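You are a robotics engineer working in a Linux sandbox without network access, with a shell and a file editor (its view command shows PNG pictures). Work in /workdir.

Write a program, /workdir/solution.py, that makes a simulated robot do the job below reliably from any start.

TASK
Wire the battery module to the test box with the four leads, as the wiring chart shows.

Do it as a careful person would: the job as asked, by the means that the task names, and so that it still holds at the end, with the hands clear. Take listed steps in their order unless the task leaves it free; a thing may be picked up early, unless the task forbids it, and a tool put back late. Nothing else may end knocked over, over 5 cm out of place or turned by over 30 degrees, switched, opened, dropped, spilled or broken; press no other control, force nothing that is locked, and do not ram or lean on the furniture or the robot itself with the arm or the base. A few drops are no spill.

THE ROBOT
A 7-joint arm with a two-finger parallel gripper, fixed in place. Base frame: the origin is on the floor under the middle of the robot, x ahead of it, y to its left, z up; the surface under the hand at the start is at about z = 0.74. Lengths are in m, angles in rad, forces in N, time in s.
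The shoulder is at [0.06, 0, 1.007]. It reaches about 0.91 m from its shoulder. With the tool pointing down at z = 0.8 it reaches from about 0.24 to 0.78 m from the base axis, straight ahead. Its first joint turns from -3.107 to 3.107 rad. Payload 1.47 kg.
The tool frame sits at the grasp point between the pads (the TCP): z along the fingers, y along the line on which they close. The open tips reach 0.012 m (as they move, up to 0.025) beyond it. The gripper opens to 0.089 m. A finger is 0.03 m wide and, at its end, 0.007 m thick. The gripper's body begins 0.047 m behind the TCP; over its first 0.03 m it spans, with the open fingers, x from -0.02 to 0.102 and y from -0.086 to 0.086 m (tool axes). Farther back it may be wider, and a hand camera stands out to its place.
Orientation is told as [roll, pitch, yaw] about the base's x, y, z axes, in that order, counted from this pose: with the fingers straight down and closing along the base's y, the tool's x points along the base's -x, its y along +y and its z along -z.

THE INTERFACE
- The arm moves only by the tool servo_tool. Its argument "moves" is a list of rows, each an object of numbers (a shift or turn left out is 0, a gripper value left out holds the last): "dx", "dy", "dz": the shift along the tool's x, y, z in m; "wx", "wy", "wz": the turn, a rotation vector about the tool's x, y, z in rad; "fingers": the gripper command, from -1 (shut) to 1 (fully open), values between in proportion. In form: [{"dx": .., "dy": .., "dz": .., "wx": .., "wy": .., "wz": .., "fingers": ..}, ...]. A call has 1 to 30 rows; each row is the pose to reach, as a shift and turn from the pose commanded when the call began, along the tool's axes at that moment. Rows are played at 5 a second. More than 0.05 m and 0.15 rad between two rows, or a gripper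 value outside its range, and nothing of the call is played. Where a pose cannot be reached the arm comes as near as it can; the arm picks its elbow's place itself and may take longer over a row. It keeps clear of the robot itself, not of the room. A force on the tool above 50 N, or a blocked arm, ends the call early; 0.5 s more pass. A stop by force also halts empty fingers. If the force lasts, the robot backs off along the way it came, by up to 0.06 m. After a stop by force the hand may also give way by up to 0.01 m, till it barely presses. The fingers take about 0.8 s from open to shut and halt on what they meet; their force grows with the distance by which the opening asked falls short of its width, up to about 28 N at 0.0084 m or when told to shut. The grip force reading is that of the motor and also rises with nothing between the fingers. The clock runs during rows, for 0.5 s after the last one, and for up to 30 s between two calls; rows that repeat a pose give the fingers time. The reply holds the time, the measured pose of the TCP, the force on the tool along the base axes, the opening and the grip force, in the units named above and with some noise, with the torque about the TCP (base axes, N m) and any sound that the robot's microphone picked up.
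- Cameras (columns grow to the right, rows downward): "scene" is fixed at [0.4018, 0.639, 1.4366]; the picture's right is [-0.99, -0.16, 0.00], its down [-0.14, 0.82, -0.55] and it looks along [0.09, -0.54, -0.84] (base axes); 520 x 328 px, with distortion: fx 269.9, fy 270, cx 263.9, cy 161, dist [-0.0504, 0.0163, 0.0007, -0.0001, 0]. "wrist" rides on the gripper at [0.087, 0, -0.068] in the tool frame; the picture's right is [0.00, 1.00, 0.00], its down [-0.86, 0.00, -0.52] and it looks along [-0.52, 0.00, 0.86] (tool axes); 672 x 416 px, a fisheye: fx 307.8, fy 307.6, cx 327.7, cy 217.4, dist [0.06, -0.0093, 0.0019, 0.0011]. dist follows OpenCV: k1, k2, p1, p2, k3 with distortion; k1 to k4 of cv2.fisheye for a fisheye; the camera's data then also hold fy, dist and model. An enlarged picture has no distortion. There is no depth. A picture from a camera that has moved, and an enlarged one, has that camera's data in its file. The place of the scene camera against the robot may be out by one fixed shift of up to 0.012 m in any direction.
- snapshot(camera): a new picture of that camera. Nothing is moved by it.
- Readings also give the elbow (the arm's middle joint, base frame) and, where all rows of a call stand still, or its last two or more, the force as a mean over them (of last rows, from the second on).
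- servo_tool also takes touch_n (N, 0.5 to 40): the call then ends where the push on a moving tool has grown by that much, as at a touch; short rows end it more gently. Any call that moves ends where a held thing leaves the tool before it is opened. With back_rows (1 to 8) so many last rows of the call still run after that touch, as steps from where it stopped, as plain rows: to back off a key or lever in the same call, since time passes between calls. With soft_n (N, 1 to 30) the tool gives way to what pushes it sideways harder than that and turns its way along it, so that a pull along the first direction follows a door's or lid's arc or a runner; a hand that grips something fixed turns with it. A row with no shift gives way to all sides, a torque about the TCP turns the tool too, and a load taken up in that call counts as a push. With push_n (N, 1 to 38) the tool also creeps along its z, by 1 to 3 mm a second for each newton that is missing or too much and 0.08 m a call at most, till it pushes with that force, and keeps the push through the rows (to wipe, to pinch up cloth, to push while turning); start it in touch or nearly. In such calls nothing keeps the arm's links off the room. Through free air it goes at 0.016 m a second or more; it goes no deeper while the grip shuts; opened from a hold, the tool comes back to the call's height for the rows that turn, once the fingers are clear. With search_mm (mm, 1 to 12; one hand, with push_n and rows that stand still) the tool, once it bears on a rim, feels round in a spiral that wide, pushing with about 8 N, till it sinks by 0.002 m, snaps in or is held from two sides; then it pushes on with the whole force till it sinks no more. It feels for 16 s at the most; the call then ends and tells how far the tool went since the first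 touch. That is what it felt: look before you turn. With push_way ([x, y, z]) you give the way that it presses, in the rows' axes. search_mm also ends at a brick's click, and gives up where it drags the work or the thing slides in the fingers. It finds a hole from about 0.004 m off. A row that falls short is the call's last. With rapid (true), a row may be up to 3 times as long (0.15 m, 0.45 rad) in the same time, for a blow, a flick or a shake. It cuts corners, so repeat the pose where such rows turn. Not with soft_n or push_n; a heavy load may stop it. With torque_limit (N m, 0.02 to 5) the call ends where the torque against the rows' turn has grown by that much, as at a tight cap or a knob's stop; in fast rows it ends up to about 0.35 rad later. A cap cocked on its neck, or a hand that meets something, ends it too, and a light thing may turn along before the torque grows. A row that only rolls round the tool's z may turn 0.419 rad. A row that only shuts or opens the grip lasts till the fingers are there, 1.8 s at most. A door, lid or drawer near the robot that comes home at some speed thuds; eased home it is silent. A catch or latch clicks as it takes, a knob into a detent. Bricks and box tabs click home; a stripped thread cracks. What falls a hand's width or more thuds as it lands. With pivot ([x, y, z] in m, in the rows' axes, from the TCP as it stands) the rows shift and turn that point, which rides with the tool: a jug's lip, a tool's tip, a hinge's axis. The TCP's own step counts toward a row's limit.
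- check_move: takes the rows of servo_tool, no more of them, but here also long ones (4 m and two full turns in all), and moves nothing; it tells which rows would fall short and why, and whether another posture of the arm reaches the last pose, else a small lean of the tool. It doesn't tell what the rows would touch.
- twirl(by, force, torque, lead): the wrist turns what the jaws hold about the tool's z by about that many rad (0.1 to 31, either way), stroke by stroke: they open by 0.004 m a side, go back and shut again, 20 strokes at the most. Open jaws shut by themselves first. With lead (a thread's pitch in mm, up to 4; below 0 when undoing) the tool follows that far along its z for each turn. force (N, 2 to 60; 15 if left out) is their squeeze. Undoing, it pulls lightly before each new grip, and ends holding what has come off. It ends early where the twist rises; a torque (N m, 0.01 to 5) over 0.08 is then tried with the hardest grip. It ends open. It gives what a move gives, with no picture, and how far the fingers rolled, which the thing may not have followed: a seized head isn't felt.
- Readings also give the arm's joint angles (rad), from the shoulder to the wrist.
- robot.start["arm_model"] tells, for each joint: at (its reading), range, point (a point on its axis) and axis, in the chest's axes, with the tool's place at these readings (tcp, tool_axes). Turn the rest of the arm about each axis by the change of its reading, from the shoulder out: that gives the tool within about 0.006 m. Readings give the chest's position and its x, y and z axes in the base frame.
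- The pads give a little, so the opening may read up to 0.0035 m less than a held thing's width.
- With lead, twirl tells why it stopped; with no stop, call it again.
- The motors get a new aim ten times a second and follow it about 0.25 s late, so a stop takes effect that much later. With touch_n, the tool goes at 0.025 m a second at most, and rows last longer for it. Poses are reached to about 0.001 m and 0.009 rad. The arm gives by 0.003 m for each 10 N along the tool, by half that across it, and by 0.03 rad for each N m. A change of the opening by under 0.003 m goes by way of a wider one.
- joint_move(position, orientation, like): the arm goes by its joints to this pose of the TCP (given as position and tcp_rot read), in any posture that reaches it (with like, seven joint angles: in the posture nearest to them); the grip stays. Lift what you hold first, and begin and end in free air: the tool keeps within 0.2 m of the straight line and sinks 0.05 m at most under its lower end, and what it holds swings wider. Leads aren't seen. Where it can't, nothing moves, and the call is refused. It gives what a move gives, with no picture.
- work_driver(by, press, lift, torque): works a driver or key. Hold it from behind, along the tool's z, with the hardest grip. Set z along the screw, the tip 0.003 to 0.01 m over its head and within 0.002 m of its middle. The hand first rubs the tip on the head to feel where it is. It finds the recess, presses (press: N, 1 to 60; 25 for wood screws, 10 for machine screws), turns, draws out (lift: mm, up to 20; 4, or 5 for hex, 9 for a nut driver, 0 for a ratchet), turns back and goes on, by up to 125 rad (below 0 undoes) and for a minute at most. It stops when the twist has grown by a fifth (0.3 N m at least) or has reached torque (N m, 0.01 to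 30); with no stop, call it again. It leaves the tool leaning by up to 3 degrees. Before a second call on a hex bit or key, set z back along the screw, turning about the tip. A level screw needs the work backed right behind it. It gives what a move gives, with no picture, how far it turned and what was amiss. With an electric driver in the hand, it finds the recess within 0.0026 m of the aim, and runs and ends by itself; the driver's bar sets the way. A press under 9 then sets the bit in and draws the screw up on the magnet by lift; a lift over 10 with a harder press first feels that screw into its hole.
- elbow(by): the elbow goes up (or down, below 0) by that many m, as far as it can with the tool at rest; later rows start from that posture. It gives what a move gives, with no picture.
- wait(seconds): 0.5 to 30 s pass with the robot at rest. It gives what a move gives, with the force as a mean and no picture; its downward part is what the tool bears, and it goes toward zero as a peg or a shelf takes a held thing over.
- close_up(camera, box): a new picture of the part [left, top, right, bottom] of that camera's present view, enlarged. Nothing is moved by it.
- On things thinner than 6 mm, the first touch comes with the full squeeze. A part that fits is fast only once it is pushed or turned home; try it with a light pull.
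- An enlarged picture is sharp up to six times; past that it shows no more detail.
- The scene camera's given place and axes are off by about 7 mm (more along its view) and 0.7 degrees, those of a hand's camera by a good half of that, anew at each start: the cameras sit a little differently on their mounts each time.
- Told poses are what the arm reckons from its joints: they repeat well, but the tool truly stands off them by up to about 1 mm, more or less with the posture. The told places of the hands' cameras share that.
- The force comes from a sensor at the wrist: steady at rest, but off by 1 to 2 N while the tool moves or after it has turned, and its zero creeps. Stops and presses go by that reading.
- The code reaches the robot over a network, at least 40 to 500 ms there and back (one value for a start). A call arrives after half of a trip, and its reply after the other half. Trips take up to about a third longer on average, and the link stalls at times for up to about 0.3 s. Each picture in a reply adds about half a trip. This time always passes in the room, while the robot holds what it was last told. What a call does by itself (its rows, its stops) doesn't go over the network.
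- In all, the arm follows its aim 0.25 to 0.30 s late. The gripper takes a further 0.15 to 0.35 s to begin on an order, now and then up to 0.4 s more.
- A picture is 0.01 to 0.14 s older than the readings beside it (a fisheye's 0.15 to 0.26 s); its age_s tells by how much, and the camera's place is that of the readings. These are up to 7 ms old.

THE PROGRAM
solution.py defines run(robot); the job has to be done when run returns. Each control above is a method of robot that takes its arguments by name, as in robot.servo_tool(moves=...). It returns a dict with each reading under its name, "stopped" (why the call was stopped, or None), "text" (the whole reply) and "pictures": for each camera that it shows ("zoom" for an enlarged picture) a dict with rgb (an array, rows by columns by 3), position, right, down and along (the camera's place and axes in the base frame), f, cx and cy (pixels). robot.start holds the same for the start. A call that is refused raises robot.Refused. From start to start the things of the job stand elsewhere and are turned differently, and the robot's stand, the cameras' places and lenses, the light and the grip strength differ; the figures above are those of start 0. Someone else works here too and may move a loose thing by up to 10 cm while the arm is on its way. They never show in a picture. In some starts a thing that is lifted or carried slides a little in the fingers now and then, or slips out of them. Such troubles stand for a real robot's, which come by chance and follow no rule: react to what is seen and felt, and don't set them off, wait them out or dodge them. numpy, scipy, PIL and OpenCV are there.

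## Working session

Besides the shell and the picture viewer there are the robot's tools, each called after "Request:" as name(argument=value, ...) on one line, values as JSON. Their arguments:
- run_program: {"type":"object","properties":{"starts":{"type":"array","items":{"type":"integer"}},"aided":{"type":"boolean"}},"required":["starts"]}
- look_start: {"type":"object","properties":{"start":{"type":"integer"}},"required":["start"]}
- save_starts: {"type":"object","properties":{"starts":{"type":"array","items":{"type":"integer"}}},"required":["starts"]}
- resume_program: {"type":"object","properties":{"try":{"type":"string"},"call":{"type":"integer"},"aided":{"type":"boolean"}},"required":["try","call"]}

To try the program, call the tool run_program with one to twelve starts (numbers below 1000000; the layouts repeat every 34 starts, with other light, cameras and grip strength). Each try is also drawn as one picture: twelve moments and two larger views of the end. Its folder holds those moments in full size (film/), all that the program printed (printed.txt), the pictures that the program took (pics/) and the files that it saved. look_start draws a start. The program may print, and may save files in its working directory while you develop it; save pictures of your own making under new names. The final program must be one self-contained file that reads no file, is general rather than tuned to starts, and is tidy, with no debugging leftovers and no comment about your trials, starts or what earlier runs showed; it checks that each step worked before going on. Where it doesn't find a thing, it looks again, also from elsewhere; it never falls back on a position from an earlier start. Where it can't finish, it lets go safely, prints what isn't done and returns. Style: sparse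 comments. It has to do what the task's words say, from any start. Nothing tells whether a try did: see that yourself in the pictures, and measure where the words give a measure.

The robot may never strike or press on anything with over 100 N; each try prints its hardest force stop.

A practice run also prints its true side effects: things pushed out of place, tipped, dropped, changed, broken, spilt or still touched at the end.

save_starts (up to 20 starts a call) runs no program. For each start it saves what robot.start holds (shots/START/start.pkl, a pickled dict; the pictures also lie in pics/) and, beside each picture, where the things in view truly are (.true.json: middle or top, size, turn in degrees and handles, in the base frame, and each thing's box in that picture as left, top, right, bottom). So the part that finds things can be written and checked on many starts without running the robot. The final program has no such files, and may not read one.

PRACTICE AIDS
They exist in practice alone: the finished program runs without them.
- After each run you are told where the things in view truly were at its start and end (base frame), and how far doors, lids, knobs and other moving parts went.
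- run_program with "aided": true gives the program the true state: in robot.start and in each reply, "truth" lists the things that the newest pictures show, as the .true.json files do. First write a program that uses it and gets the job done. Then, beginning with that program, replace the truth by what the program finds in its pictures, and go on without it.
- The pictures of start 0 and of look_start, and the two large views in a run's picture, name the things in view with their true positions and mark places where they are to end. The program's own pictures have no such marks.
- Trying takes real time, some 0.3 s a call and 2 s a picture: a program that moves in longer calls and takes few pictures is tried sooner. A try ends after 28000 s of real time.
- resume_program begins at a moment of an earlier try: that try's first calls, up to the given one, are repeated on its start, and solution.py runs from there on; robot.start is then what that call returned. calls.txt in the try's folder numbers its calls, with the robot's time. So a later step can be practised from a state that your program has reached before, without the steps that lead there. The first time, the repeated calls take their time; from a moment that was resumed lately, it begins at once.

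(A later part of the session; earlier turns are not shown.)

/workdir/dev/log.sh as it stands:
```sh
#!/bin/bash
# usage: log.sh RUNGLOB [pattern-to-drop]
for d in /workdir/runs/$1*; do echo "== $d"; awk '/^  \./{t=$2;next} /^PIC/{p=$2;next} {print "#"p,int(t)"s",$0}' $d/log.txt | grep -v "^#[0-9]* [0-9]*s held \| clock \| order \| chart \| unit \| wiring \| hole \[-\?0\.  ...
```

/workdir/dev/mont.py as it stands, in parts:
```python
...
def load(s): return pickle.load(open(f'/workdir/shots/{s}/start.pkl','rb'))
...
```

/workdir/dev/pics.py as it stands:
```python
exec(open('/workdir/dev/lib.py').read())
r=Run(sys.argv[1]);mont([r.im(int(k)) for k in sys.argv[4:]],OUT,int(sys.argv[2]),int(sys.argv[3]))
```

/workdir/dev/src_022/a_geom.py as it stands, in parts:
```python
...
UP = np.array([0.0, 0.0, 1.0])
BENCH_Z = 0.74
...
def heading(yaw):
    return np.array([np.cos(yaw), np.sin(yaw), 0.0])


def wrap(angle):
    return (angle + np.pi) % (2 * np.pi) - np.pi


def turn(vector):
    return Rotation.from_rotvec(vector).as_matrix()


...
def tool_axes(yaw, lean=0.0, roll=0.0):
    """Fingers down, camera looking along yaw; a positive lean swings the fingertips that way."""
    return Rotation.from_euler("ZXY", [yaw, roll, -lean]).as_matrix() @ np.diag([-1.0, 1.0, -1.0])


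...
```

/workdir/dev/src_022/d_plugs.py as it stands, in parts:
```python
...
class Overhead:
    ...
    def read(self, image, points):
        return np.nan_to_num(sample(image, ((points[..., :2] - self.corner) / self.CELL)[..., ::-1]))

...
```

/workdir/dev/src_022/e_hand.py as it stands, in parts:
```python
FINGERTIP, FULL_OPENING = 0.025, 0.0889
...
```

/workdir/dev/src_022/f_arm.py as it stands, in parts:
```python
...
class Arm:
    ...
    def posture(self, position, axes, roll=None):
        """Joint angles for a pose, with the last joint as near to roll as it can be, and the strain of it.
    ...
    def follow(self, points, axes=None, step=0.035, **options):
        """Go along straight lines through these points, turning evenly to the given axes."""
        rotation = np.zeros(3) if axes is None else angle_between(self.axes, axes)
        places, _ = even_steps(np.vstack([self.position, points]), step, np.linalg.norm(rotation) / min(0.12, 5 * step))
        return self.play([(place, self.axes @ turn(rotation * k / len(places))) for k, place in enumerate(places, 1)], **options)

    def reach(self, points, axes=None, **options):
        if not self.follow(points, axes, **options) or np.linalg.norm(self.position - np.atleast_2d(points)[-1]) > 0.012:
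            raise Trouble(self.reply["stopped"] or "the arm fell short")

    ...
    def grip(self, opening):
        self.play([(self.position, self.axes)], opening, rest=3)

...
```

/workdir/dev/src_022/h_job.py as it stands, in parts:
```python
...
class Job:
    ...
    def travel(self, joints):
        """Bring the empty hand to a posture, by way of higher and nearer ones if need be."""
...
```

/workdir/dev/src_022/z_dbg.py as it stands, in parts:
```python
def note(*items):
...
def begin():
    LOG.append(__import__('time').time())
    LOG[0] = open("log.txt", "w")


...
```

View /workdir/runs/022_start229/film.png

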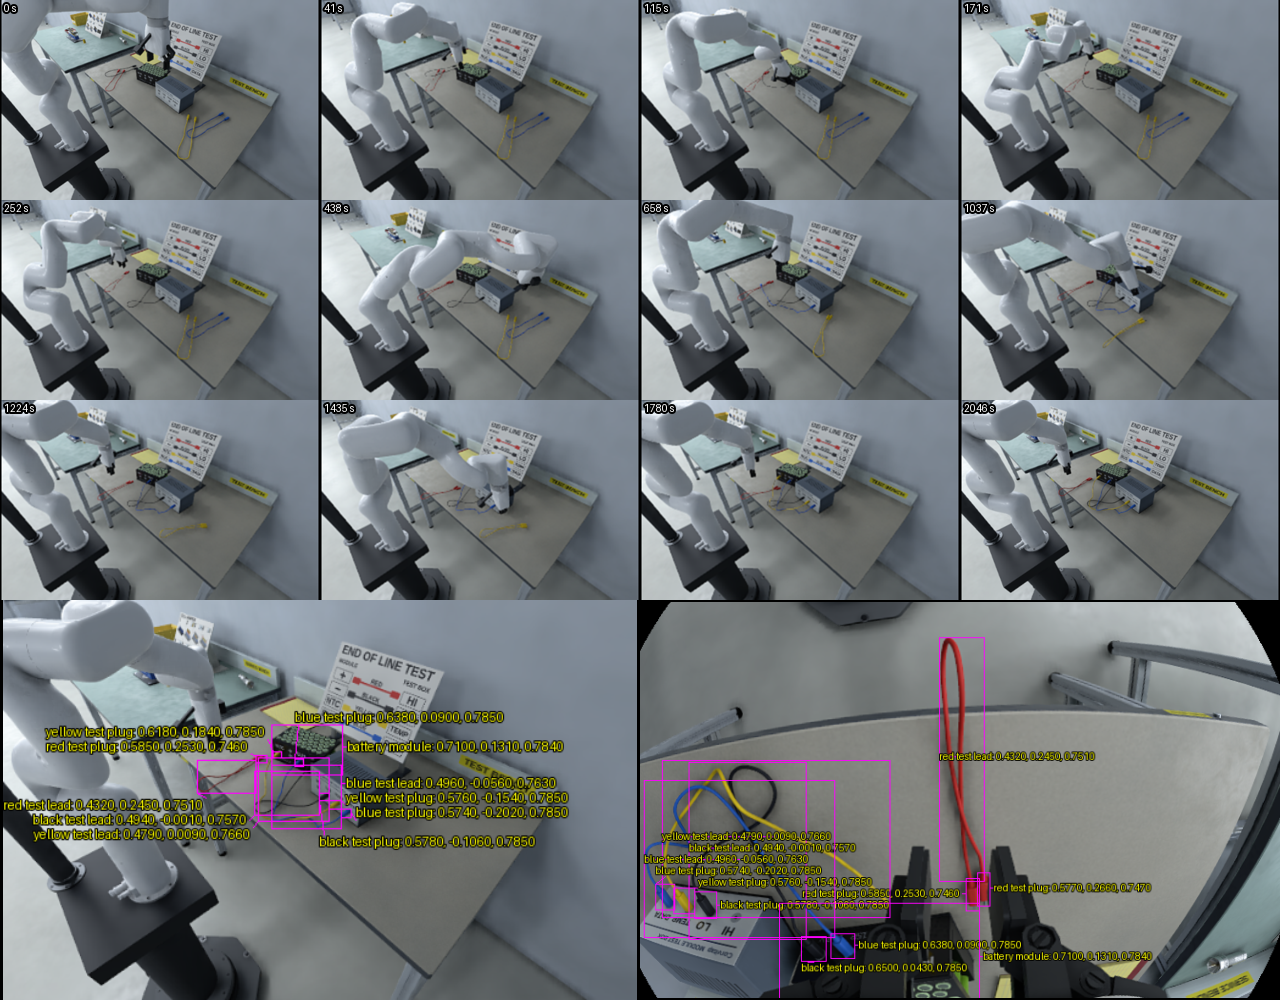

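```bash
cd /workdir && cat dev/x_nudge.py; for d in runs/019* runs/02*; do n=$(grep -c "no room" $d/log.txt); f=$(grep -c FETCH $d/log.txt); m=$(grep -c "cable was missed" $d/log.txt); c=$(grep -c "^clock" $d/log.txt); [ $c -gt 12 ] && echo "$(basename $d) rounds $c noroom $n fetch $f missed $m"; done; grep -n "" runs/022_start229/calls.txt | sed -n '78,96p' | cut -c1-150; python3 dev/pics.py 022_start229 3 450 18 28 56 85 103 39
```

```text
def run(robot):
    begin()
    job = Job(robot); arm = job.arm
    def plugs(colour):
        r = robot.snapshot(camera="wrist")
        t = r["truth"]; t = t["things"] if isinstance(t, dict) else t
        return [(np.array(x["centre"]), np.radians(x["yaw"] + 90), x["tilt"]) for x in t if x["name"] == colour + " test plug"]
    t = robot.start["truth"]; t = t["things"] if isinstance(t, dict) else t
    first = {c: [np.array(x["centre"]) for x in t if x["name"] == c + " test plug"] for c in COLOURS}
    place = max(first["red"], key=lambda p: p[1])
    arm.grip(0.0)
    for rel, lean, way, force in ((0, 0.0, 1.57, 3), (0, 0.3, 3.14, 3), (0, 0.3, 0.0, 2), (-1.57, 0.3, 1.57, 3), (1.57, 0.3, -1.57, 5), (0, 0.55, 3.14, 3), (0, 0.3, 1.57, 6)):
        try:
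            axes = tool_axes(np.arctan2(place[1], place[0]) + 0.3)
            job.travel(arm.posture(place + 0.15 * UP, axes, arm.joints[6])[0])
            c, yaw, tilt = min(plugs("red"), key=lambda p: np.linalg.norm(p[0] - place))
            c = c + 0.001 * heading(yaw)
            axes = tool_axes(yaw + rel, lean)
            top = c * [1, 1, 0] + (BENCH_Z + 0.013) * UP
            edge = np.array([0.015 if lean else 0.0, 0, FINGERTIP])
            pos = top - axes @ edge
            options = [f for roll in (2, -2) if (f := arm.posture(pos + 0.08 * UP, axes, roll))]
            job.travel(min(options, key=lambda f: f[1])[0])
            arm.reach(pos + 0.01 * UP, axes, step=0.02, rest=1)
            arm.follow(pos - 0.004 * UP, step=0.002, touch_n=2, rest=0)
            note("touch", arm.position - pos)
            down = (-UP @ arm.axes).tolist()
            arm.play([(arm.position, arm.axes)], rest=3, push_n=force, push_way=down)
            p0 = arm.position
            arm.follow(arm.position + 0.05 * heading(yaw + way), step=0.004, push_n=force, push_way=down)
            p1 = arm.position
            arm.follow(arm.position + 0.1 * UP, rest=0)
            place = c + (p1 - p0) * [1, 1, 0]
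            c2, yaw2, tilt2 = min(plugs("red"), key=lambda p: np.linalg.norm(p[0] - place))
            note("RESULT", rel, lean, way, force, "tool", p1 - p0, "plug", c2 - c, np.degrees(wrap(yaw2 - yaw)), tilt2)
            place = c2
        except Exception:
            note("ERR", __import__("traceback").format_exc())
020_start106 rounds 16 noroom 0 fetch 2 missed 1
020_start108 rounds 36 noroom 0 fetch 1 missed 0
020_start115 rounds 36 noroom 1 fetch 0 missed 0
020_start118 rounds 15 noroom 0 fetch 2 missed 1
021_start107 rounds 36 noroom 0 fetch 0 missed 0
021_start125 rounds 13 noroom 0 fetch 2 missed 0
021_start127 rounds 20 noroom 3 fetch 5 missed 1
021_start140 rounds 14 noroom 0 fetch 1 missed 0
021_start142 rounds 14 noroom 0 fetch 2 missed 0
022_start107 rounds 13 noroom 0 fetch 0 missed 0
022_start206 rounds 17 noroom 0 fetch 0 missed 0
022_start210 rounds 17 noroom 0 fetch 3 missed 1
022_start218 rounds 14 noroom 0 fetch 1 missed 0
022_start225 rounds 20 noroom 0 fetch 1 missed 0
022_start229 rounds 31 noroom 7 fetch 14 missed 4
022_start234 rounds 13 noroom 1 fetch 2 missed 0
78:78 206.6 s servo_tool
79:79 208.6 s servo_tool
80:80 209.8 s servo_tool
81:81 211.0 s servo_tool
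82:82 212.2 s servo_tool
83:83 213.4 s servo_tool
84:84 215.9 s servo_tool
85:85 217.3 s servo_tool
86:86 218.7 s servo_tool
87:87 225.2 s joint_move
88:88 226.8 s joint_move
89:89 229.3 s joint_move
90:90 230.8 s servo_tool
91:91 234.6 s servo_tool
92:92 234.9 s close_up
93:93 238.6 s servo_tool
94:94 240.0 s servo_tool
95:95 241.2 s servo_tool
96:96 242.8 s joint_move
```

View /workdir/dev/img/o.png

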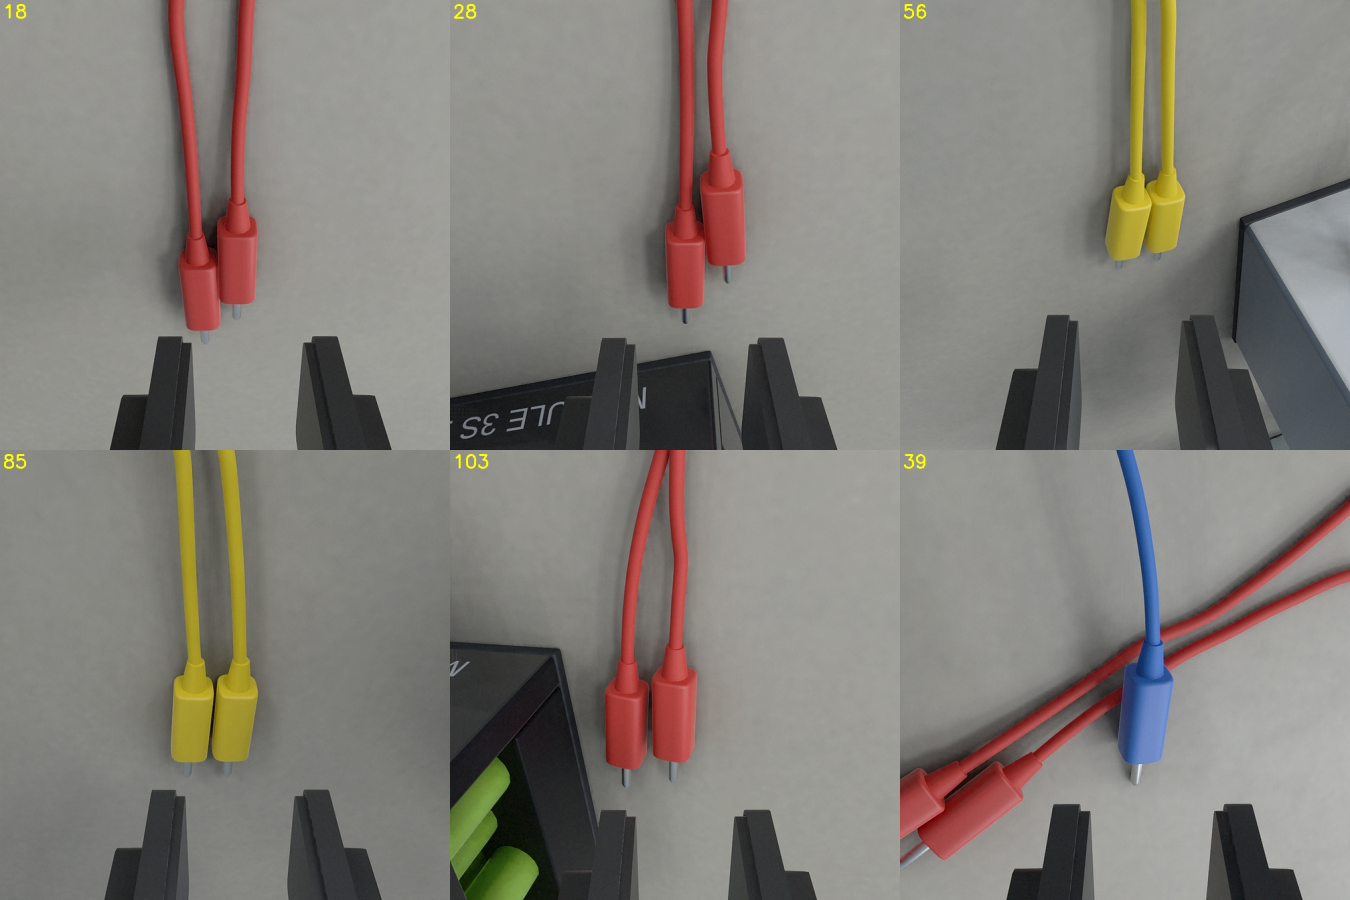

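```bash
cd /workdir && grep -l RESULT runs/*/log.txt; grep -h "RESULT\|^ERR\|^touch" runs/*/log.txt | cut -c1-200; grep "^clock" runs/022_start229/log.txt | tail -2; for d in runs/022*; do echo $d $(grep "^clock" $d/log.txt | tail -1); done; cat dev/x_unplug.py; cat dev/build.py
```

```text
runs/015_start7/log.txt
touch [0.0001 0.0001 -0.0006]
RESULT 0 0 1.57 3 tool [0.0246 0.0422 -0.0129] plug [0.0001 0.0025 0.] 0 90
touch [-0.0003 0.0007 -0.0008]
RESULT 0 0.3 3.14 3 tool [-0.0433 0.0257 -0.0091] plug [-0.0039 0.0015 0.] 1 90
touch [-0.0003 0.0002 -0.0006]
RESULT 0 0.3 0 2 tool [0.0433 -0.0254 -0.0094] plug [0.0031 -0.0025 0.] 0 90
touch [0. 0. -0.0009]
RESULT -1.57 0.3 1.57 3 tool [0.0071 0.0128 -0.0024] plug [0.0001 0.0015 0.] 0 90
touch [0.0002 -0.0002 -0.0006]
RESULT 1.57 0.3 -1.57 5 tool [-0.0246 -0.0424 -0.0128] plug [-0.0339 -0.0505 0.] -9 90
touch [-0.0004 0.0002 -0.0007]
RESULT 0 0.55 3.14 3 tool [-0.0383 0.0315 -0.0094] plug [-0.0048 0.0066 0.] 4 90
touch [0.0005 -0.0004 -0.0008]
RESULT 0 0.3 1.57 6 tool [0.0287 0.0403 -0.0127] plug [0.0402 0.0536 0.] 12 90
clock 3236 545
clock 3332 576
runs/022_start107 clock 1704 100
runs/022_start206 clock 2294 169
runs/022_start208 clock 1734 109
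runs/022_start210 clock 2631 347
runs/022_start212 clock 1565 86
runs/022_start218 clock 2234 151
runs/022_start220 clock 1914 74
runs/022_start225 clock 3297 244
runs/022_start228 clock 1673 193
runs/022_start229 clock 3332 576
runs/022_start234 clock 2046 157
runs/022_start243 clock 1268 71


def run(robot):
    begin()
    job = Job(robot)
    job.step()
    (colour, kind), = job.plugged
    job.misses += 2 * [plug.centre for plug in job.known(colour)]
    for plug in job.inspect(kind):
        job.insert(job.unplug(plug, kind), kind)
    job.step()
    job.inspect("module")
    job.inspect("box")
    print(job.plugged)
import glob,sys,re
def source(debug=True):
    s=''.join(open(f).read() for f in sorted(glob.glob('/workdir/src/*.py')) if debug or 'dbg' not in f)
    if not debug: s=''.join(l for l in s.splitlines(True) if '# DBG' not in l)
    return s
if __name__=='__main__':
    s=source('final' not in sys.argv)
    for a in sys.argv[1:]:
        if a.endswith('.py'): s+=open(a).read()
    open('/workdir/solution.py','w').write(s)
```

```bash
cd /workdir && for s in 225 206 210 218 234 107; do W=130 dev/log.sh 022_start$s " scan\| in \[\| trace \| hole \| grasp \| mount \| pushed \| check \|CHOICE.*True\| panel " ; done
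```

```text
== /workdir/runs/022_start225
#12 104s LANE black [.5982 .3487] [-.6765 -.7365 -0.]
#23 473s LANE blue [.5494 -.4263] [-.3059 .9521 0.]
#31 657s TROUBLE the yellow lead can't be reached
#35 702s FETCH yellow pinch [.7488 -.0065 .8053] 1.592 (pi,.0,.0,.0,.024,.0) 1.472
#35 741s LANE yellow [.573 .4487] [-.3017 -.9534 -0.]
#37 851s LANE yellow [.523 .4236] [.01 -1. -0.]
#40 979s TROUBLE a lead is caught on something
#47 1013s UNPLUG yellow module
#47 1034s LANE yellow [.5981 .3987] [-.6309 -.7758 -0.]
#50 1143s TROUBLE the yellow plug is not where it was seen
#52 1152s UNPLUG yellow module
#52 1174s LANE yellow [.523 .4736] [.0651 -.9979 -0.]
#56 1324s lay (array([.5232,.3236,.7465 ]),(1.1539),(-.5521))
#58 1351s TROUBLE the yellow plug is not where it was seen
#60 1382s TROUBLE the yellow plug is not where it was seen
#67 1428s UNPLUG yellow module
#67 1452s LANE yellow [.5481 .3737] [-.3639 -.9314 -0.]
#70 1539s UNPLUG yellow module
#70 1563s LANE yellow [.6243 -.3762] [-.8565 .5161 0.]
== /workdir/runs/022_start206
#18 284s lay (array([.5755,.3007,.7465 ]),(.4815),(.0501))
#20 326s LANE black [.5507 .3758] [-.826 -.5636 -0.]
#26 531s LANE blue [.5233 -.4491] [-.7588 .6513 0.]
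#28 622s CHOICE blue module [.447 -.4137 .7645] (.0,.18,.0,.008,.024,.0) 1.021 False
#29 636s TROUBLE the blue plug is not where it was seen
#32 660s TROUBLE the blue plug is not where it was seen
#33 671s CHOICE blue module [.4475 -.4133 .7656] (.0,.18,.0,.008,.024,.0) 1.048 False
#34 685s TROUBLE the blue plug is not where it was seen
#36 699s UNPLUG blue box
#36 721s LANE blue [.5756 .3257] [-.977 -.2133 -0.]
#36 763s TROUBLE a lead slipped out of the fingers
#43 895s TROUBLE a lead slipped out of the fingers
#51 964s TROUBLE the blue plug was missed
== /workdir/runs/022_start210
#16 106s FETCH red pinch [.505 .5989 .7425] -1.378 (.0,-.15,.0,.0,.024,.0) .9857
#16 149s LANE red [.524 .4028] [-.0155 -.9999 -0.]
#19 214s LANE red [.5492 .3278] [-.1323 -.9912 -0.]
#20 306s lay (array([.5743,.2528,.7465 ]),(-.1852),(-2.4021))
#33 469s FETCH black pinch [.6728 .3394 .7427] .1664 (.0,.0,.0,.0,.024,.0) .3995
#33 512s TROUBLE the black cable was missed
#37 539s FETCH black pinch [.6302 .3347 .7425] .0546 (.0,.0,.0,.0,.024,.0) .5166
#37 574s LANE black [.5252 -.1972] [-.0115 .9999 0.]
#41 717s TROUBLE the black plug is not where it was seen
#46 772s TROUBLE the socket for the black lead is not in sight
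#53 817s TROUBLE the socket for the black lead is not in sight
#58 839s UNPLUG black box
#58 858s LANE black [.5748 -.0221] [-.398 -.9174 -0.]
== /workdir/runs/022_start218
#12 93s LANE red [.5011 -.2509] [-.2051 .9788 0.]
#18 284s LANE black [.5492 .4742] [-.7569 -.6535 -0.]
#26 466s FETCH blue pinch [.6703 -.3478 .7425] .176 (.0,.0,.0,.0,.024,.0) .4075
#26 514s LANE blue [.5512 -.3008] [-.454 .891 0.]
#29 565s LANE blue [.5009 -.2009] [-.2853 .9584 0.]
#32 674s TROUBLE the blue plug was missed
#34 707s TROUBLE the blue plug was missed
#41 742s UNPLUG blue box
#41 762s LANE blue [.5257 -.1009] [-.5315 -.8471 -0.]
#44 845s UNPLUG blue box
#44 865s LANE blue [.5764 -.3757] [-.8125 -.5829 -0.]
== /workdir/runs/022_start234
#14 163s TROUBLE the red plug is not where it was seen
#18 270s TROUBLE there is no room to take the black plug
#22 310s FETCH black pinch [.4348 .059 .7425] 1.071 (.0,.0,.0,.0,.024,.0) .6302
#22 342s LANE black [.5503 .3734] [-.6246 -.7809 -0.]
#24 405s LANE black [.5501 .2984] [-.879 -.4768 -0.]
#32 599s FETCH blue pinch [.6527 -.4737 .7425] -.6028 (pi,-.15,.0,.0,.024,.0) .479
#32 646s LANE blue [.423 -.5263] [-.0769 .997 0.]
#34 708s LANE blue [.4231 -.4763] [-.126 .992 0.]
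#39 899s LANE yellow [.5231 -.4765] [-.7392 .6734 0.]
== /workdir/runs/022_start107
#12 104s LANE black [.5728 .3461] [-.9705 -.2411 -0.]
#15 220s TROUBLE the black plug is not where it was seen
#17 251s TROUBLE the black plug is not where it was seen
#19 284s TROUBLE the black plug is not where it was seen
#21 298s UNPLUG black module
#21 326s LANE black [.4784 -.5296] [.1646 .9864 0.]
```

```bash
cd /workdir && cat > dev/x_part.py <<'EOF'


def run(robot):
    begin()
    job = Job(robot); arm = job.arm
    def plugs(colour):
        r = robot.snapshot(camera="wrist")
        t = r["truth"]; t = t["things"] if isinstance(t, dict) else t
        out = []
        for x in t:
            if x["name"] == colour + " test plug":
                yaw = np.radians(x["yaw"] + 90)
                yaw = yaw if np.cos(yaw) > 0 else yaw + np.pi
                out.append((np.array(x["centre"]) + 0.001 * heading(yaw), wrap(yaw)))
        return sorted(out, key=lambda p: p[0][1])
    def go(pos, axes):
        options = [f for roll in (2, -2) if (f := arm.posture(pos, axes, roll))]
        job.travel(min(options, key=lambda f: f[1] + 0.01 * abs(f[0][6] - arm.joints[6]))[0])
    colour = "red"
    t = robot.start["truth"]; t = t["things"] if isinstance(t, dict) else t
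    place = np.mean([x["centre"] for x in t if x["name"] == colour + " test plug"], 0)
    def look():
        go(place + 0.15 * UP, tool_axes(np.arctan2(place[1], place[0]) + 0.3))
        return plugs(colour)
    trials = [(0.6, 0.0, "slope", 0.0), (0.6, 0.0, "slope", 0.002), (0.4, 0.0, "slope", 0.001), (0.6, 0.0, "slope", -0.001),
              (0.6, 0.0, "push", 0.001), (0.4, 0.03, "push", 0.001), (0.6, 0.03, "slope", 0.001), (0.4, 0.03, "slope", 0.002),
              (0.6, 0.03, "push", 0.003), (0.6, 0.03, "push", -0.001)]
    for n, (roll, opening, mode, off) in enumerate(trials):
        try:
            P = look()
            place = (P[0][0] + P[1][0]) / 2
            yaw = (P[0][1] + P[1][1]) / 2
            axes = tool_axes(yaw)
            pos = place * [1, 1, 0] + (BENCH_Z + 0.002 + FINGERTIP) * UP
            go(pos + 0.08 * UP, axes)
            arm.reach(pos, axes, step=0.015, opening=0.085)
            for w in (0.06, 0.045, 0.035, 0.025):
                arm.grip(w)
            arm.grip(0.036)
            arm.reach(pos + 0.08 * UP, rest=0)
            P = look()
            side = 1 if n % 2 else -1
            (c, yaw), (other, _) = P[::-side]
            away = side * heading(yaw + np.pi / 2)
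            note("before", (c - other) @ turn(yaw * UP))
            axes = tool_axes(yaw, 0.0, -side * roll)
            edge = np.array([0.0, side * (opening / 2 + 0.007), FINGERTIP])
            top = c * [1, 1, 0] + (BENCH_Z + 0.013) * UP - (0.0065 - off) * away
            pos = top - axes @ edge
            go(pos + 0.08 * UP, axes)
            arm.reach(pos + 0.01 * UP, axes, step=0.02, rest=3, opening=opening)
            miss = pos + 0.01 * UP - arm.position
            arm.follow(pos - 0.009 * UP + miss, step=0.002, touch_n=4, rest=0)
            note("touch", (arm.position - pos) @ turn(yaw * UP), arm.force)
            p0 = arm.position
            low = pos[2] - 0.0105
            if mode == "push":
                arm.follow(p0 + 0.012 * away, step=0.002, push_n=6, push_way=(-UP @ arm.axes).tolist(), rest=0)
                note("mid", (arm.position - pos) @ turn(yaw * UP), arm.force)
                arm.follow((p0 + 0.04 * away) * [1, 1, 0] + max(arm.position[2], low) * UP, step=0.005, touch_n=10)
            else:
                arm.follow([(p0 + 0.02 * away) * [1, 1, 0] + low * UP, (p0 + 0.04 * away) * [1, 1, 0] + low * UP], step=0.003, touch_n=12)
            note("end", (arm.position - pos) @ turn(yaw * UP), arm.force, arm.reply["stopped"])
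            arm.follow(arm.position + 0.1 * UP, rest=0)
            P = look()
            (c2, yaw2), (other2, _) = P[::-side]
            note("RESULT", roll, opening, mode, off, "plug", (c2 - c) @ turn(yaw * UP) * [1, side, 1], round(np.degrees(yaw2 - yaw)), "other", (other2 - other) @ turn(yaw * UP) * [1, side, 1])
        except Exception:
            note("ERR", __import__("traceback").format_exc())
EOF
python3 dev/build.py dev/x_part.py; python3 - <<'EOF'
import json,glob
for n in range(34):
    t=json.load(open(glob.glob(f'/workdir/shots/{n}/pics/*wrist*.true.json')[0]))
    t=t['things'] if isinstance(t,dict) else t
    s=json.load(open(glob.glob(f'/workdir/shots/{n}/pics/*scene*.true.json')[0]));s=s['things'] if isinstance(s,dict) else s
    print(n,[(x['centre'][:2],x['yaw']) for x in s if x['name']=='red test plug'],[x['centre'][:2] for x in s if x['name']=='black test plug'][:1],[x['centre'][:2] for x in s if x['name'].startswith('battery')])
EOF
```

```text
0 [([0.565, 0.437], -114.0), ([0.547, 0.396], -114.0)] [[0.467, 0.345]] [[0.531, 0.15]]
1 [([0.472, 0.387], -75.0), ([0.483, 0.344], -75.0)] [[0.687, 0.15]] [[0.551, 0.05]]
2 [([0.713, 0.392], -92.0), ([0.712, 0.348], -92.0)] [[0.674, 0.19]] [[0.556, 0.068]]
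3 [([0.574, 0.448], -104.0), ([0.563, 0.405], -104.0)] [[0.605, 0.355]] []
4 [([0.591, 0.476], -52.0), ([0.62, 0.442], -51.0)] [[0.564, 0.367]] []
5 [([0.627, 0.42], -117.0), ([0.607, 0.381], -117.0)] [[0.739, 0.336]] [[0.599, 0.126]]
6 [([0.75, 0.515], -118.0), ([0.73, 0.476], -118.0)] [] []
7 [([0.548, 0.417], -121.0), ([0.526, 0.379], -121.0)] [[0.54, 0.315]] [[0.583, 0.106]]
8 [([0.566, 0.301], -61.0), ([0.587, 0.263], -61.0)] [[0.489, 0.202]] [[0.511, 0.009]]
9 [([0.665, 0.484], -110.0), ([0.65, 0.443], -110.0)] [[0.672, 0.343]] [[0.605, 0.135]]
10 [([0.669, 0.492], -91.0), ([0.668, 0.447], -89.0)] [[0.748, 0.333]] []
11 [([0.517, 0.416], -93.0), ([0.515, 0.372], -93.0)] [[0.68, 0.303]] []
12 [([0.593, 0.483], -71.0), ([0.607, 0.441], -71.0)] [] []
13 [([0.682, 0.446], -101.0), ([0.673, 0.403], -101.0)] [[0.706, 0.331]] []
14 [([0.745, 0.492], -125.0), ([0.72, 0.456], -125.0)] [[0.634, 0.428]] [[0.629, 0.208]]
15 [([0.666, 0.485], -126.0), ([0.641, 0.449], -126.0)] [[0.539, 0.326]] [[0.536, 0.122]]
16 [([0.712, 0.4], -93.0), ([0.71, 0.356], -93.0)] [[0.607, 0.317]] [[0.53, 0.082]]
17 [([0.641, 0.492], -85.0), ([0.655, 0.442], -81.0)] [[0.71, 0.375]] [[0.534, 0.208]]
18 [([0.643, 0.369], -102.0), ([0.634, 0.326], -102.0)] [[0.712, 0.231]] []
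19 [([0.583, 0.525], -108.0), ([0.569, 0.483], -108.0)] [[0.607, 0.397]] []
20 [([0.585, 0.331], -76.0), ([0.596, 0.289], -76.0)] [[0.716, 0.248]] [[0.592, 0.041]]
21 [([0.623, 0.436], -87.0), ([0.626, 0.392], -87.0)] [[0.795, 0.378]] []
22 [([0.609, 0.316], -98.0), ([0.603, 0.272], -98.0)] [[0.69, 0.212]] [[0.705, -0.003]]
23 [([0.708, 0.342], -94.0), ([0.705, 0.298], -94.0)] [[0.645, 0.239]] []
24 [([0.604, 0.405], -55.0), ([0.61, 0.363], -48.0)] [[0.775, 0.313]] []
25 [([0.589, 0.422], -54.0), ([0.614, 0.387], -54.0)] [[0.727, 0.391]] []
26 [([0.665, 0.532], -113.0), ([0.647, 0.491], -113.0)] [[0.677, 0.407]] [[0.726, 0.204]]
27 [([0.635, 0.409], -105.0), ([0.624, 0.366], -105.0)] [[0.513, 0.292]] []
28 [([0.62, 0.424], -96.0), ([0.605, 0.39], -99.0)] [[0.661, 0.267]] [[0.625, 0.044]]
29 [([0.598, 0.333], -110.0), ([0.583, 0.291], -110.0)] [[0.711, 0.275]] [[0.522, 0.031]]
30 [([0.686, 0.341], -96.0), ([0.668, 0.307], -116.0)] [[0.676, 0.245]] [[0.613, 0.047]]
31 [([0.645, 0.453], -89.0), ([0.646, 0.409], -89.0)] [[0.732, 0.362]] []
32 [([0.722, 0.521], -96.0), ([0.717, 0.477], -96.0)] [[0.641, 0.39]] [[0.652, 0.183]]
33 [([0.698, 0.461], -84.0), ([0.703, 0.417], -84.0)] [[0.682, 0.249]] [[0.542, 0.142]]
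```

Request:
run_program(starts=[11,12], aided=true)

```text
start 11: the program ran to its end; ended at 462 s after 181 calls; force stops 0; side effects: none; picture: runs/023_start11/film.png
truly, at the start (base frame, m): red test lead middle [0.365, 0.401, 0.741]; red test plug middle [0.517, 0.416, 0.746], turned -93.0 degrees; red test plug middle [0.515, 0.372, 0.746], turned -93.0 degrees; black test lead middle [0.525, 0.325, 0.742]; black test plug middle [0.68, 0.303, 0.746], turned -124.0 degrees; yellow test lead middle [0.446, -0.358, 0.742]; yellow test plug middle [0.599, -0.342, 0.746], turned -92.0 degrees; yellow test plug middle [0.597, -0.386, 0.746], turned -92.0 degrees; blue test lead middle [0.557, -0.426, 0.742]; blue test plug middle [0.706, -0.385, 0.746], turned -111.0 degrees; blue test plug middle [0.69, -0.426, 0.746], turned -111.0 degrees; test box middle [0.565, -0.165, 0.798], turned -107.0 degrees
truly, at the end (base frame, m): red test lead middle [0.367, 0.403, 0.741]; red test plug middle [0.517, 0.397, 0.746], turned -98.0 degrees; red test plug middle [0.517, 0.384, 0.746], turned -98.0 degrees; black test lead middle [0.525, 0.324, 0.742]; black test plug middle [0.679, 0.303, 0.746], turned -123.0 degrees; black test plug middle [0.655, 0.267, 0.746], turned -124.0 degrees; yellow test lead middle [0.446, -0.358, 0.742]; yellow test plug middle [0.599, -0.342, 0.746], turned -92.0 degrees; yellow test plug middle [0.597, -0.386, 0.746], turned -92.0 degrees; blue test lead middle [0.557, -0.426, 0.742]; blue test plug middle [0.706, -0.385, 0.746], turned -111.0 degrees; blue test plug middle [0.69, -0.426, 0.746], turned -111.0 degrees; battery module middle [0.623, 0.094, 0.784], turned -91.0 degrees; notepad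 middle [0.87, 0.39, 0.744], turned -3.0 degrees

start 12: the program ran to its end; ended at 0 s after 0 calls; force stops 0; side effects: none; picture: runs/023_start12/film.png
truly, at the start (base frame, m): red test lead middle [0.457, 0.413, 0.742]; red test plug middle [0.593, 0.483, 0.746], turned -71.0 degrees; red test plug middle [0.607, 0.441, 0.746], turned -71.0 degrees; black test lead middle [0.613, 0.449, 0.743]; yellow test lead middle [0.509, -0.269, 0.742]; yellow test plug middle [0.662, -0.261, 0.746], turned -95.0 degrees; yellow test plug middle [0.658, -0.304, 0.746], turned -95.0 degrees; blue test lead middle [0.69, -0.296, 0.742]; blue test plug middle [0.795, -0.22, 0.746], turned -124.0 degrees; blue test plug middle [0.77, -0.256, 0.746], turned -125.0 degrees; test box middle [0.661, -0.063, 0.798], turned -100.0 degrees
truly, at the end (base frame, m): red test lead middle [0.457, 0.413, 0.742]; red test plug middle [0.593, 0.483, 0.746], turned -71.0 degrees; red test plug middle [0.607, 0.441, 0.746], turned -71.0 degrees; black test lead middle [0.613, 0.449, 0.743]; yellow test lead middle [0.509, -0.269, 0.742]; yellow test plug middle [0.662, -0.261, 0.746], turned -95.0 degrees; yellow test plug middle [0.658, -0.304, 0.746], turned -95.0 degrees; blue test lead middle [0.69, -0.296, 0.742]; blue test plug middle [0.795, -0.22, 0.746], turned -124.0 degrees; blue test plug middle [0.77, -0.256, 0.746], turned -125.0 degrees; test box middle [0.661, -0.063, 0.798], turned -100.0 degrees
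```

```bash
cd /workdir && grep -v "^  \." runs/023_start11/log.txt | cut -c1-170 | head -70; head -12 runs/023_start12/log.txt | cut -c1-150; sed -n 1,24p runs/023_start11/log.txt | cut -c1-170
```

```text
before [0.0005 -0.014 0.]
touch [0.0006 0.0006 -0.0018] [-0.2 0.2 1.]
end [0.0002 -0.0084 0.0008] [0.1 -0.3 0.] stopped in row 7: the force on the tool changed by as much as was asked; the commanded pose now lies on the row's line, as far a
RESULT 0.6 0 slope 0 plug [0.0001 0.0019 0.] 3 other [-0. -0.001 0.]
before [-0.0007 0.013 0.]
ERR Traceback (most recent call last):
  File "solution.py", line 1887, in run
    go(pos + 0.08 * UP, axes)
    ~~^^^^^^^^^^^^^^^^^^^^^^^
  File "solution.py", line 1855, in go
    job.travel(min(options, key=lambda f: f[1] + 0.01 * abs(f[0][6] - arm.joints[6]))[0])
               ~~~^^^^^^^^^^^^^^^^^^^^^^^^^^^^^^^^^^^^^^^^^^^^^^^^^^^^^^^^^^^^^^^^^^^
ValueError: min() iterable argument is empty

before [0.0005 -0.013 0.]
touch [0.0002 0.0005 -0.0013] [0.2 -0.1 0.4]
end [0.0013 -0.0113 -0.0006] [0.2 0. 0.1] stopped in row 8: the force on the tool changed by as much as was asked; the commanded pose now lies on the row's line, as far a
RESULT 0.4 0 slope 0.001 plug [0.0013 0.01 0.] 0 other [-0. -0.001 0.]
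before [-0.0021 0.0128 0.]
touch [-0.0004 0.0015 -0.0008] [-0.1 0. 0.3]
end [-0.0002 0.009 -0.0022] [0. -4.9 8.1] None
RESULT 0.6 0 slope -0.001 plug [0.0004 0.0071 0.] 0 other [0. 0. 0.]
before [0.0019 -0.0129 0.]
touch [0.001 0.0002 -0.0015] [-0.1 0.1 1.1]
mid [0.001 -0.01 0.0014] [-1.4 0.9 8.9]
end [0.0004 -0.042 -0.0036] [0. 0. 0.] None
RESULT 0.6 0 push 0.001 plug [0.0001 0.0009 0.] 4 other [0.0009 -0.002 0.]
before [-0.0009 0.013 0.]
touch [0.0006 0.001 -0.0005] [-0.6 0.5 1.4]
mid [0.0004 0.0126 -0.0069] [0.4 -1.1 2.7]
end [0.0002 0.0406 -0.0072] [0.3 -0.1 -0.1] None
RESULT 0.4 0.03 push 0.001 plug [0.0004 0.009 0.] -3 other [0. 0. 0.]
before [0.0021 -0.0128 0.]
touch [0.0004 0.0008 -0.0022] [0.2 0.4 1.7]
end [0.0001 -0.0398 -0.0106] [0.1 0.2 -0.3] None
RESULT 0.6 0.03 slope 0.001 plug [-0.0005 0.006 0.] 4 other [-0.0001 -0.001 0.]
before [-0.0009 0.013 0.]
touch [-0.0002 0.0002 -0.0008] [-0.2 0. 1.]
end [-0.0006 0.0407 -0.0087] [0.9 0.5 2.9] None
RESULT 0.4 0.03 slope 0.002 plug [0.0007 0.0179 0.] -13 other [-0.0008 0.0096 0.]
before [0.0094 -0.0117 0.]
touch [-0.0003 0.0007 0.0009] [-0.5 0.2 1.2]
mid [-0. -0.0115 -0.0063] [0.9 0.6 1.8]
end [-0.0001 -0.0396 -0.0068] [0. 0. 0.] None
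RESULT 0.6 0.03 push 0.003 plug [0.0028 0.0073 0.] 26 other [0.0033 0.0044 0.]
before [-0.0018 0.0129 0.]
ERR Traceback (most recent call last):
  File "solution.py", line 1887, in run
    go(pos + 0.08 * UP, axes)
    ~~^^^^^^^^^^^^^^^^^^^^^^^
  File "solution.py", line 1855, in go
    job.travel(min(options, key=lambda f: f[1] + 0.01 * abs(f[0][6] - arm.joints[6]))[0])
               ~~~^^^^^^^^^^^^^^^^^^^^^^^^^^^^^^^^^^^^^^^^^^^^^^^^^^^^^^^^^^^^^^^^^^^
ValueError: min() iterable argument is empty

  . 0 [0.4311 -0.2488 1.0575] [0.0, 0.0, 0.002] F [0.0, 0.0, 0.0] w 0.0887 q [0.04 0.005 1.347 2.545]   
ERR Traceback (most recent call last):
  File "solution.py", line 1867, in run
    P = look()
  File "solution.py", line 1860, in look
    go(place + 0.15 * UP, tool_axes(np.arctan2(place[1], place[0]) + 0.3))
    ~~^^^^^^^^^^^^^^^^^^^^^^^^^^^^^^^^^^^^^^^^^^^^^^^^^^^^^^^^^^^^^^^^^^^^
  File "solution.py", line 1855, in go
    job.travel(min(options, key=lambda f: f[1] + 0.01 * abs(f[0][6] - arm.joints[6]))[0])
               ~~~^^^^^^^^^^^^^^^^^^^^^^^^^^^^^^^^^^^^^^^^^^^^^^^^^^^^^^^^^^^^^^^^^^^
ValueError: min() iterable argument is empty

  . 0 [0.2856 -0.2571 1.0601] [-0.006, 0.002, 0.004] F [0.0, 0.0, 0.0] w 0.0888 q [-0.024 -0.016 1.386 2.302]   
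  . 2.8 [0.5152 0.3945 0.8954] [-0.002, 0.0, 0.954] F [-0.3, 0.8, -0.5] w 0.0888 q [-0.007 0.002 1.073 2.901]   
  . 10 [0.5167 0.3937 0.8466] [0.0, 0.002, -0.049] F [0.1, 0.4, 0.1] w 0.0888 q [0.049 -0.031 0.963 -2.363]   
  . 12.3 [0.5177 0.3943 0.7667] [0.002, 0.002, -0.058] F [-0.2, 0.2, 0.1] w 0.0848 q [0.058 -0.049 0.799 -2.342]   
  . 14.3 [0.5177 0.3945 0.7677] [0.002, 0.002, -0.058] F [-0.1, 0.2, -0.1] w 0.06 q [0.058 -0.049 0.801 -2.342]   
  . 16.5 [0.5176 0.3945 0.7677] [0.002, 0.002, -0.058] F [0.1, 0.1, 0.0] w 0.0448 q [0.058 -0.049 0.801 -2.342]   
  . 18.5 [0.5177 0.3945 0.7677] [0.002, 0.002, -0.058] F [-0.1, 0.0, 0.0] w 0.0347 q [0.058 -0.049 0.801 -2.342]   
  . 20.4 [0.5177 0.3944 0.7667] [0.002, 0.002, -0.058] F [-0.2, 0.0, 0.0] w 0.0259 q [0.058 -0.049 0.799 -2.342]   
  . 22.6 [0.5176 0.3944 0.7677] [0.002, 0.002, -0.058] F [0.0, 0.0, 0.0] w 0.0355 q [0.058 -0.049 0.801 -2.342]   
  . 24.1 [0.5165 0.3941 0.847] [0.002, 0.002, -0.06] F [-0.1, 0.4, -0.3] w 0.0355 q [0.044 -0.026 0.963 -2.354]   
  . 31 [0.5163 0.3942 0.8961] [-0.002, -0.002, 0.953] F [-0.1, 0.5, -0.5] w 0.0355 q [-0.003 0.002 1.072 2.901]   
before [0.0005 -0.014 0.]
  . 33.5 [0.5171 0.3838 0.8575] [0.601, 0.004, -0.035] F [-0.1, 0.2, -0.3] w 0.0355 q [-0.314 1.066 0.696 2.96]   
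  . 35.7 [0.5169 0.3845 0.7878] [0.597, -0.003, -0.033] F [0.0, 0.1, -0.2] w 0 q [-0.239 1.227 0.62 2.784]   
  . 38.2 [0.5176 0.3847 0.7758] [0.599, -0.003, -0.033] F [-0.2, 0.2, 1.0] w 0 q [-0.225 1.253 0.611 2.754] stopped in row 9: the force on the tool changed by as much as 
touch [0.0006 0.0006 -0.0018] [-0.2 0.2 1.]
  . 40.4 [0.5168 0.3757 0.7784] [0.614, -0.007, -0.03] F [0.1, -0.3, 0.0] w 0 q [-0.218 1.274 0.616 2.712] stopped in row 7: the force on the tool changed by as much as w
end [0.0002 -0.0084 0.0008] [0.1 -0.3 0.] stopped in row 7: the force on the tool changed by as much as was asked; the commanded pose now lies on the row's line, as far a
  . 41.9 [0.5175 0.3753 0.879] [0.613, -0.01, -0.03] F [0.1, -0.2, -0.1] w 0 q [-0.297 1.028 0.703 2.971]   
  . 44 [0.5173 0.394 0.8953] [-0.002, 0.002, 0.956] F [0.0, 0.4, -0.2] w 0 q [-0.012 0.005 1.077 2.894]   
RESULT 0.6 0 slope 0 plug [0.0001 0.0019 0.] 3 other [-0. -0.001 0.]
  . 45.3 [0.5173 0.3939 0.8954] [-0.002, 0.0, 0.955] F [0.0, 0.4, -0.3] w 0 q [-0.014 0.005 1.077 2.896]   
  . 52.5 [0.5169 0.3926 0.8466] [-0.002, -0.001, -0.033] F [0.0, -0.1, 0.3] w 0 q [0.063 -0.044 0.962 -2.372]   
  . 54.9 [0.5172 0.3923 0.7674] [-0.002, -0.001, -0.033] F [0.1, -0.1, 0.3] w 0.0851 q [0.038 -0.037 0.796 -2.375]   
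```

```bash
cd /workdir && python3 - <<'EOF'
s=open('dev/x_part.py').read()
a=s.index('    trials = [');b=s.index('        try:\n            P = look()')
s=s[:a]+'''    trials = [(0.032, 0.0), (0.032, 0.0), (0.032, 0.001), (0.032, -0.001), (-0.036, 0.0), (-0.036, 0.001), (0.032, 0.002), (0.034, -0.002), (-0.045, 0.0), (-0.036, -0.001)]
    for n, (along, off) in enumerate(trials):
'''+s[b:]
a=s.index('            axes = tool_axes(yaw, 0.0, -side * roll)');b=s.index('            P = look()\n            (c2')
s=s[:a]+'''            axes = tool_axes(yaw)
            pos = (c + along * heading(yaw) + (0.003 + off) * away) * [1, 1, 0] + (BENCH_Z + 0.001 + FINGERTIP) * UP
            go(pos + 0.08 * UP, axes)
            arm.reach(pos + 0.02 * UP, axes, step=0.02, rest=3, opening=0.012)
            miss = pos + 0.02 * UP - arm.position
            arm.follow(pos + miss, step=0.003, touch_n=4)
            note("touch", (arm.position - pos) @ turn(yaw * UP), arm.force, arm.opening)
            arm.grip(0.0)
            w = arm.opening
            arm.follow(arm.position + 0.003 * UP + 0.035 * away, step=0.006, touch_n=8, rest=0)
            note("end", w, arm.opening, arm.force, arm.reply["stopped"])
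            arm.grip(0.012)
            arm.follow(arm.position + 0.1 * UP, rest=0)
'''+s[b:].replace('roll, opening, mode, off,','along, off,')
s=s.replace('go(place + 0.15 * UP, tool_axes(np.arctan2(place[1], place[0]) + 0.3))','go(place + 0.12 * UP, tool_axes(-0.1, 0.2))')
open('dev/x_part.py','w').write(s)
EOF
python3 dev/build.py dev/x_part.py
```

```text
(no output)
```

Request:
run_program(starts=[11], aided=true)

```text
start 11: the program ran to its end; ended at 338 s after 210 calls; force stops 0; side effects: none; picture: runs/024_start11/film.png
truly, at the start (base frame, m): red test lead middle [0.365, 0.401, 0.741]; red test plug middle [0.517, 0.416, 0.746], turned -93.0 degrees; red test plug middle [0.515, 0.372, 0.746], turned -93.0 degrees; black test lead middle [0.525, 0.325, 0.742]; black test plug middle [0.68, 0.303, 0.746], turned -124.0 degrees; yellow test lead middle [0.446, -0.358, 0.742]; yellow test plug middle [0.599, -0.342, 0.746], turned -92.0 degrees; yellow test plug middle [0.597, -0.386, 0.746], turned -92.0 degrees; blue test lead middle [0.557, -0.426, 0.742]; blue test plug middle [0.706, -0.385, 0.746], turned -111.0 degrees; blue test plug middle [0.69, -0.426, 0.746], turned -111.0 degrees; test box middle [0.565, -0.165, 0.798], turned -107.0 degrees
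truly, at the end (base frame, m): red test lead middle [0.375, 0.392, 0.742]; red test plug middle [0.527, 0.389, 0.746], turned -103.0 degrees; red test plug middle [0.52, 0.339, 0.746], turned -100.0 degrees; black test lead middle [0.524, 0.307, 0.742]; black test plug middle [0.682, 0.302, 0.746], turned -116.0 degrees; black test plug middle [0.655, 0.267, 0.746], turned -124.0 degrees; yellow test lead middle [0.446, -0.358, 0.742]; yellow test plug middle [0.599, -0.342, 0.746], turned -92.0 degrees; yellow test plug middle [0.597, -0.386, 0.746], turned -92.0 degrees; blue test lead middle [0.557, -0.426, 0.742]; blue test plug middle [0.706, -0.385, 0.746], turned -111.0 degrees; blue test plug middle [0.69, -0.426, 0.746], turned -111.0 degrees; battery module middle [0.623, 0.094, 0.784], turned -91.0 degrees; notepad middle [0.87, 0.39, 0.744], turned -3.0 degrees
```

```bash
cd /workdir && grep -v "^  \." runs/024_start11/log.txt | cut -c1-150 | head -60
```

```text
before [-0.0003 -0.013 0.]
touch [-0.0008 -0.0003 0.0006] [0.1 0. 1.] 0.0115
end 0.0032 0.0032 [0.5 0.5 0.4] None
RESULT 0.032 0 plug [0. 0.0392 0.001] -6 other [0. -0. 0.]
before [-0.0034 0.0136 0.]
touch [0. 0.0002 0.001] [-0.1 0.2 0.1] 0.0115
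end 0.0032 0.0032 [-0.1 -0.1 -0.6] None
RESULT 0.032 0 plug [-0.0003 0.0365 0.] 2 other [0. -0. 0.]
before [0.0005 -0.014 0.]
touch [-0.0003 0.0001 0.0007] [-0.3 0.1 2.8] 0.0115
end 0.0032 0.0032 [0.1 0.2 0.1] None
RESULT 0.032 0.001 plug [0.0011 0.0392 0.001] -5 other [0. -0. 0.]
before [-0.0039 0.0135 0.]
touch [-0.0004 0.0001 0.0009] [0.1 0. 0.5] 0.0115
end 0.0032 0.0032 [0.2 -0.1 -0.1] None
RESULT 0.032 -0.001 plug [-0.0004 0.0357 0.] 3 other [0.0002 -0.001 0.]
before [0.0019 -0.0138 0.]
touch [0.0005 -0.0004 0.0007] [-0.3 -0.2 0.8] 0.0115
end 0.0072 0.0072 [0.2 0.5 0.2] None
RESULT -0.036 0 plug [0.0013 0.0382 0.] -2 other [-0. 0. 0.]
before [-0.0061 0.0129 0.]
touch [0.0011 0.0011 0.0007] [-0.3 -0.3 0.5] 0.0115
end 0.0072 0.0072 [0. 0.3 0.1] None
RESULT -0.036 0.001 plug [0.0014 0.0383 0.] 1 other [0.0002 -0.001 0.]
before [0.0022 -0.0138 0.]
touch [-0.0011 0.0001 0.0007] [0.3 0. 0.2] 0.0115
end 0.0032 0.0032 [0. 0. 0.] None
RESULT 0.032 0.002 plug [0.0003 0.0405 0.] -3 other [-0. 0. 0.]
before [-0.0075 0.0124 0.]
touch [0.0012 0.0015 0.0008] [-0.1 0. 0.9] 0.0115
end 0.0032 0.0032 [0. -0.1 -0.5] None
RESULT 0.034 -0.002 plug [-0.0004 0.0362 0.] 1 other [-0.0004 -0.0022 0.]
before [0.0061 -0.0129 0.]
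touch [0.0004 0.0007 0.0006] [-0.1 0.3 2.4] 0.0115
end 0.0032 0.0032 [0.4 0.3 0.] None
RESULT -0.045 0 plug [-0.0004 0.0381 0.] 1 other [0. -0. 0.]
before [-0.0046 0.0132 0.]
touch [0.0003 -0.0003 0.0007] [-0.1 0. 0.2] 0.012
end 0.0077 0.0077 [0. -0.1 -0.3] None
RESULT -0.036 -0.001 plug [-0.0013 0.0359 0.] 2 other [0.0003 -0.0009 0.]
```

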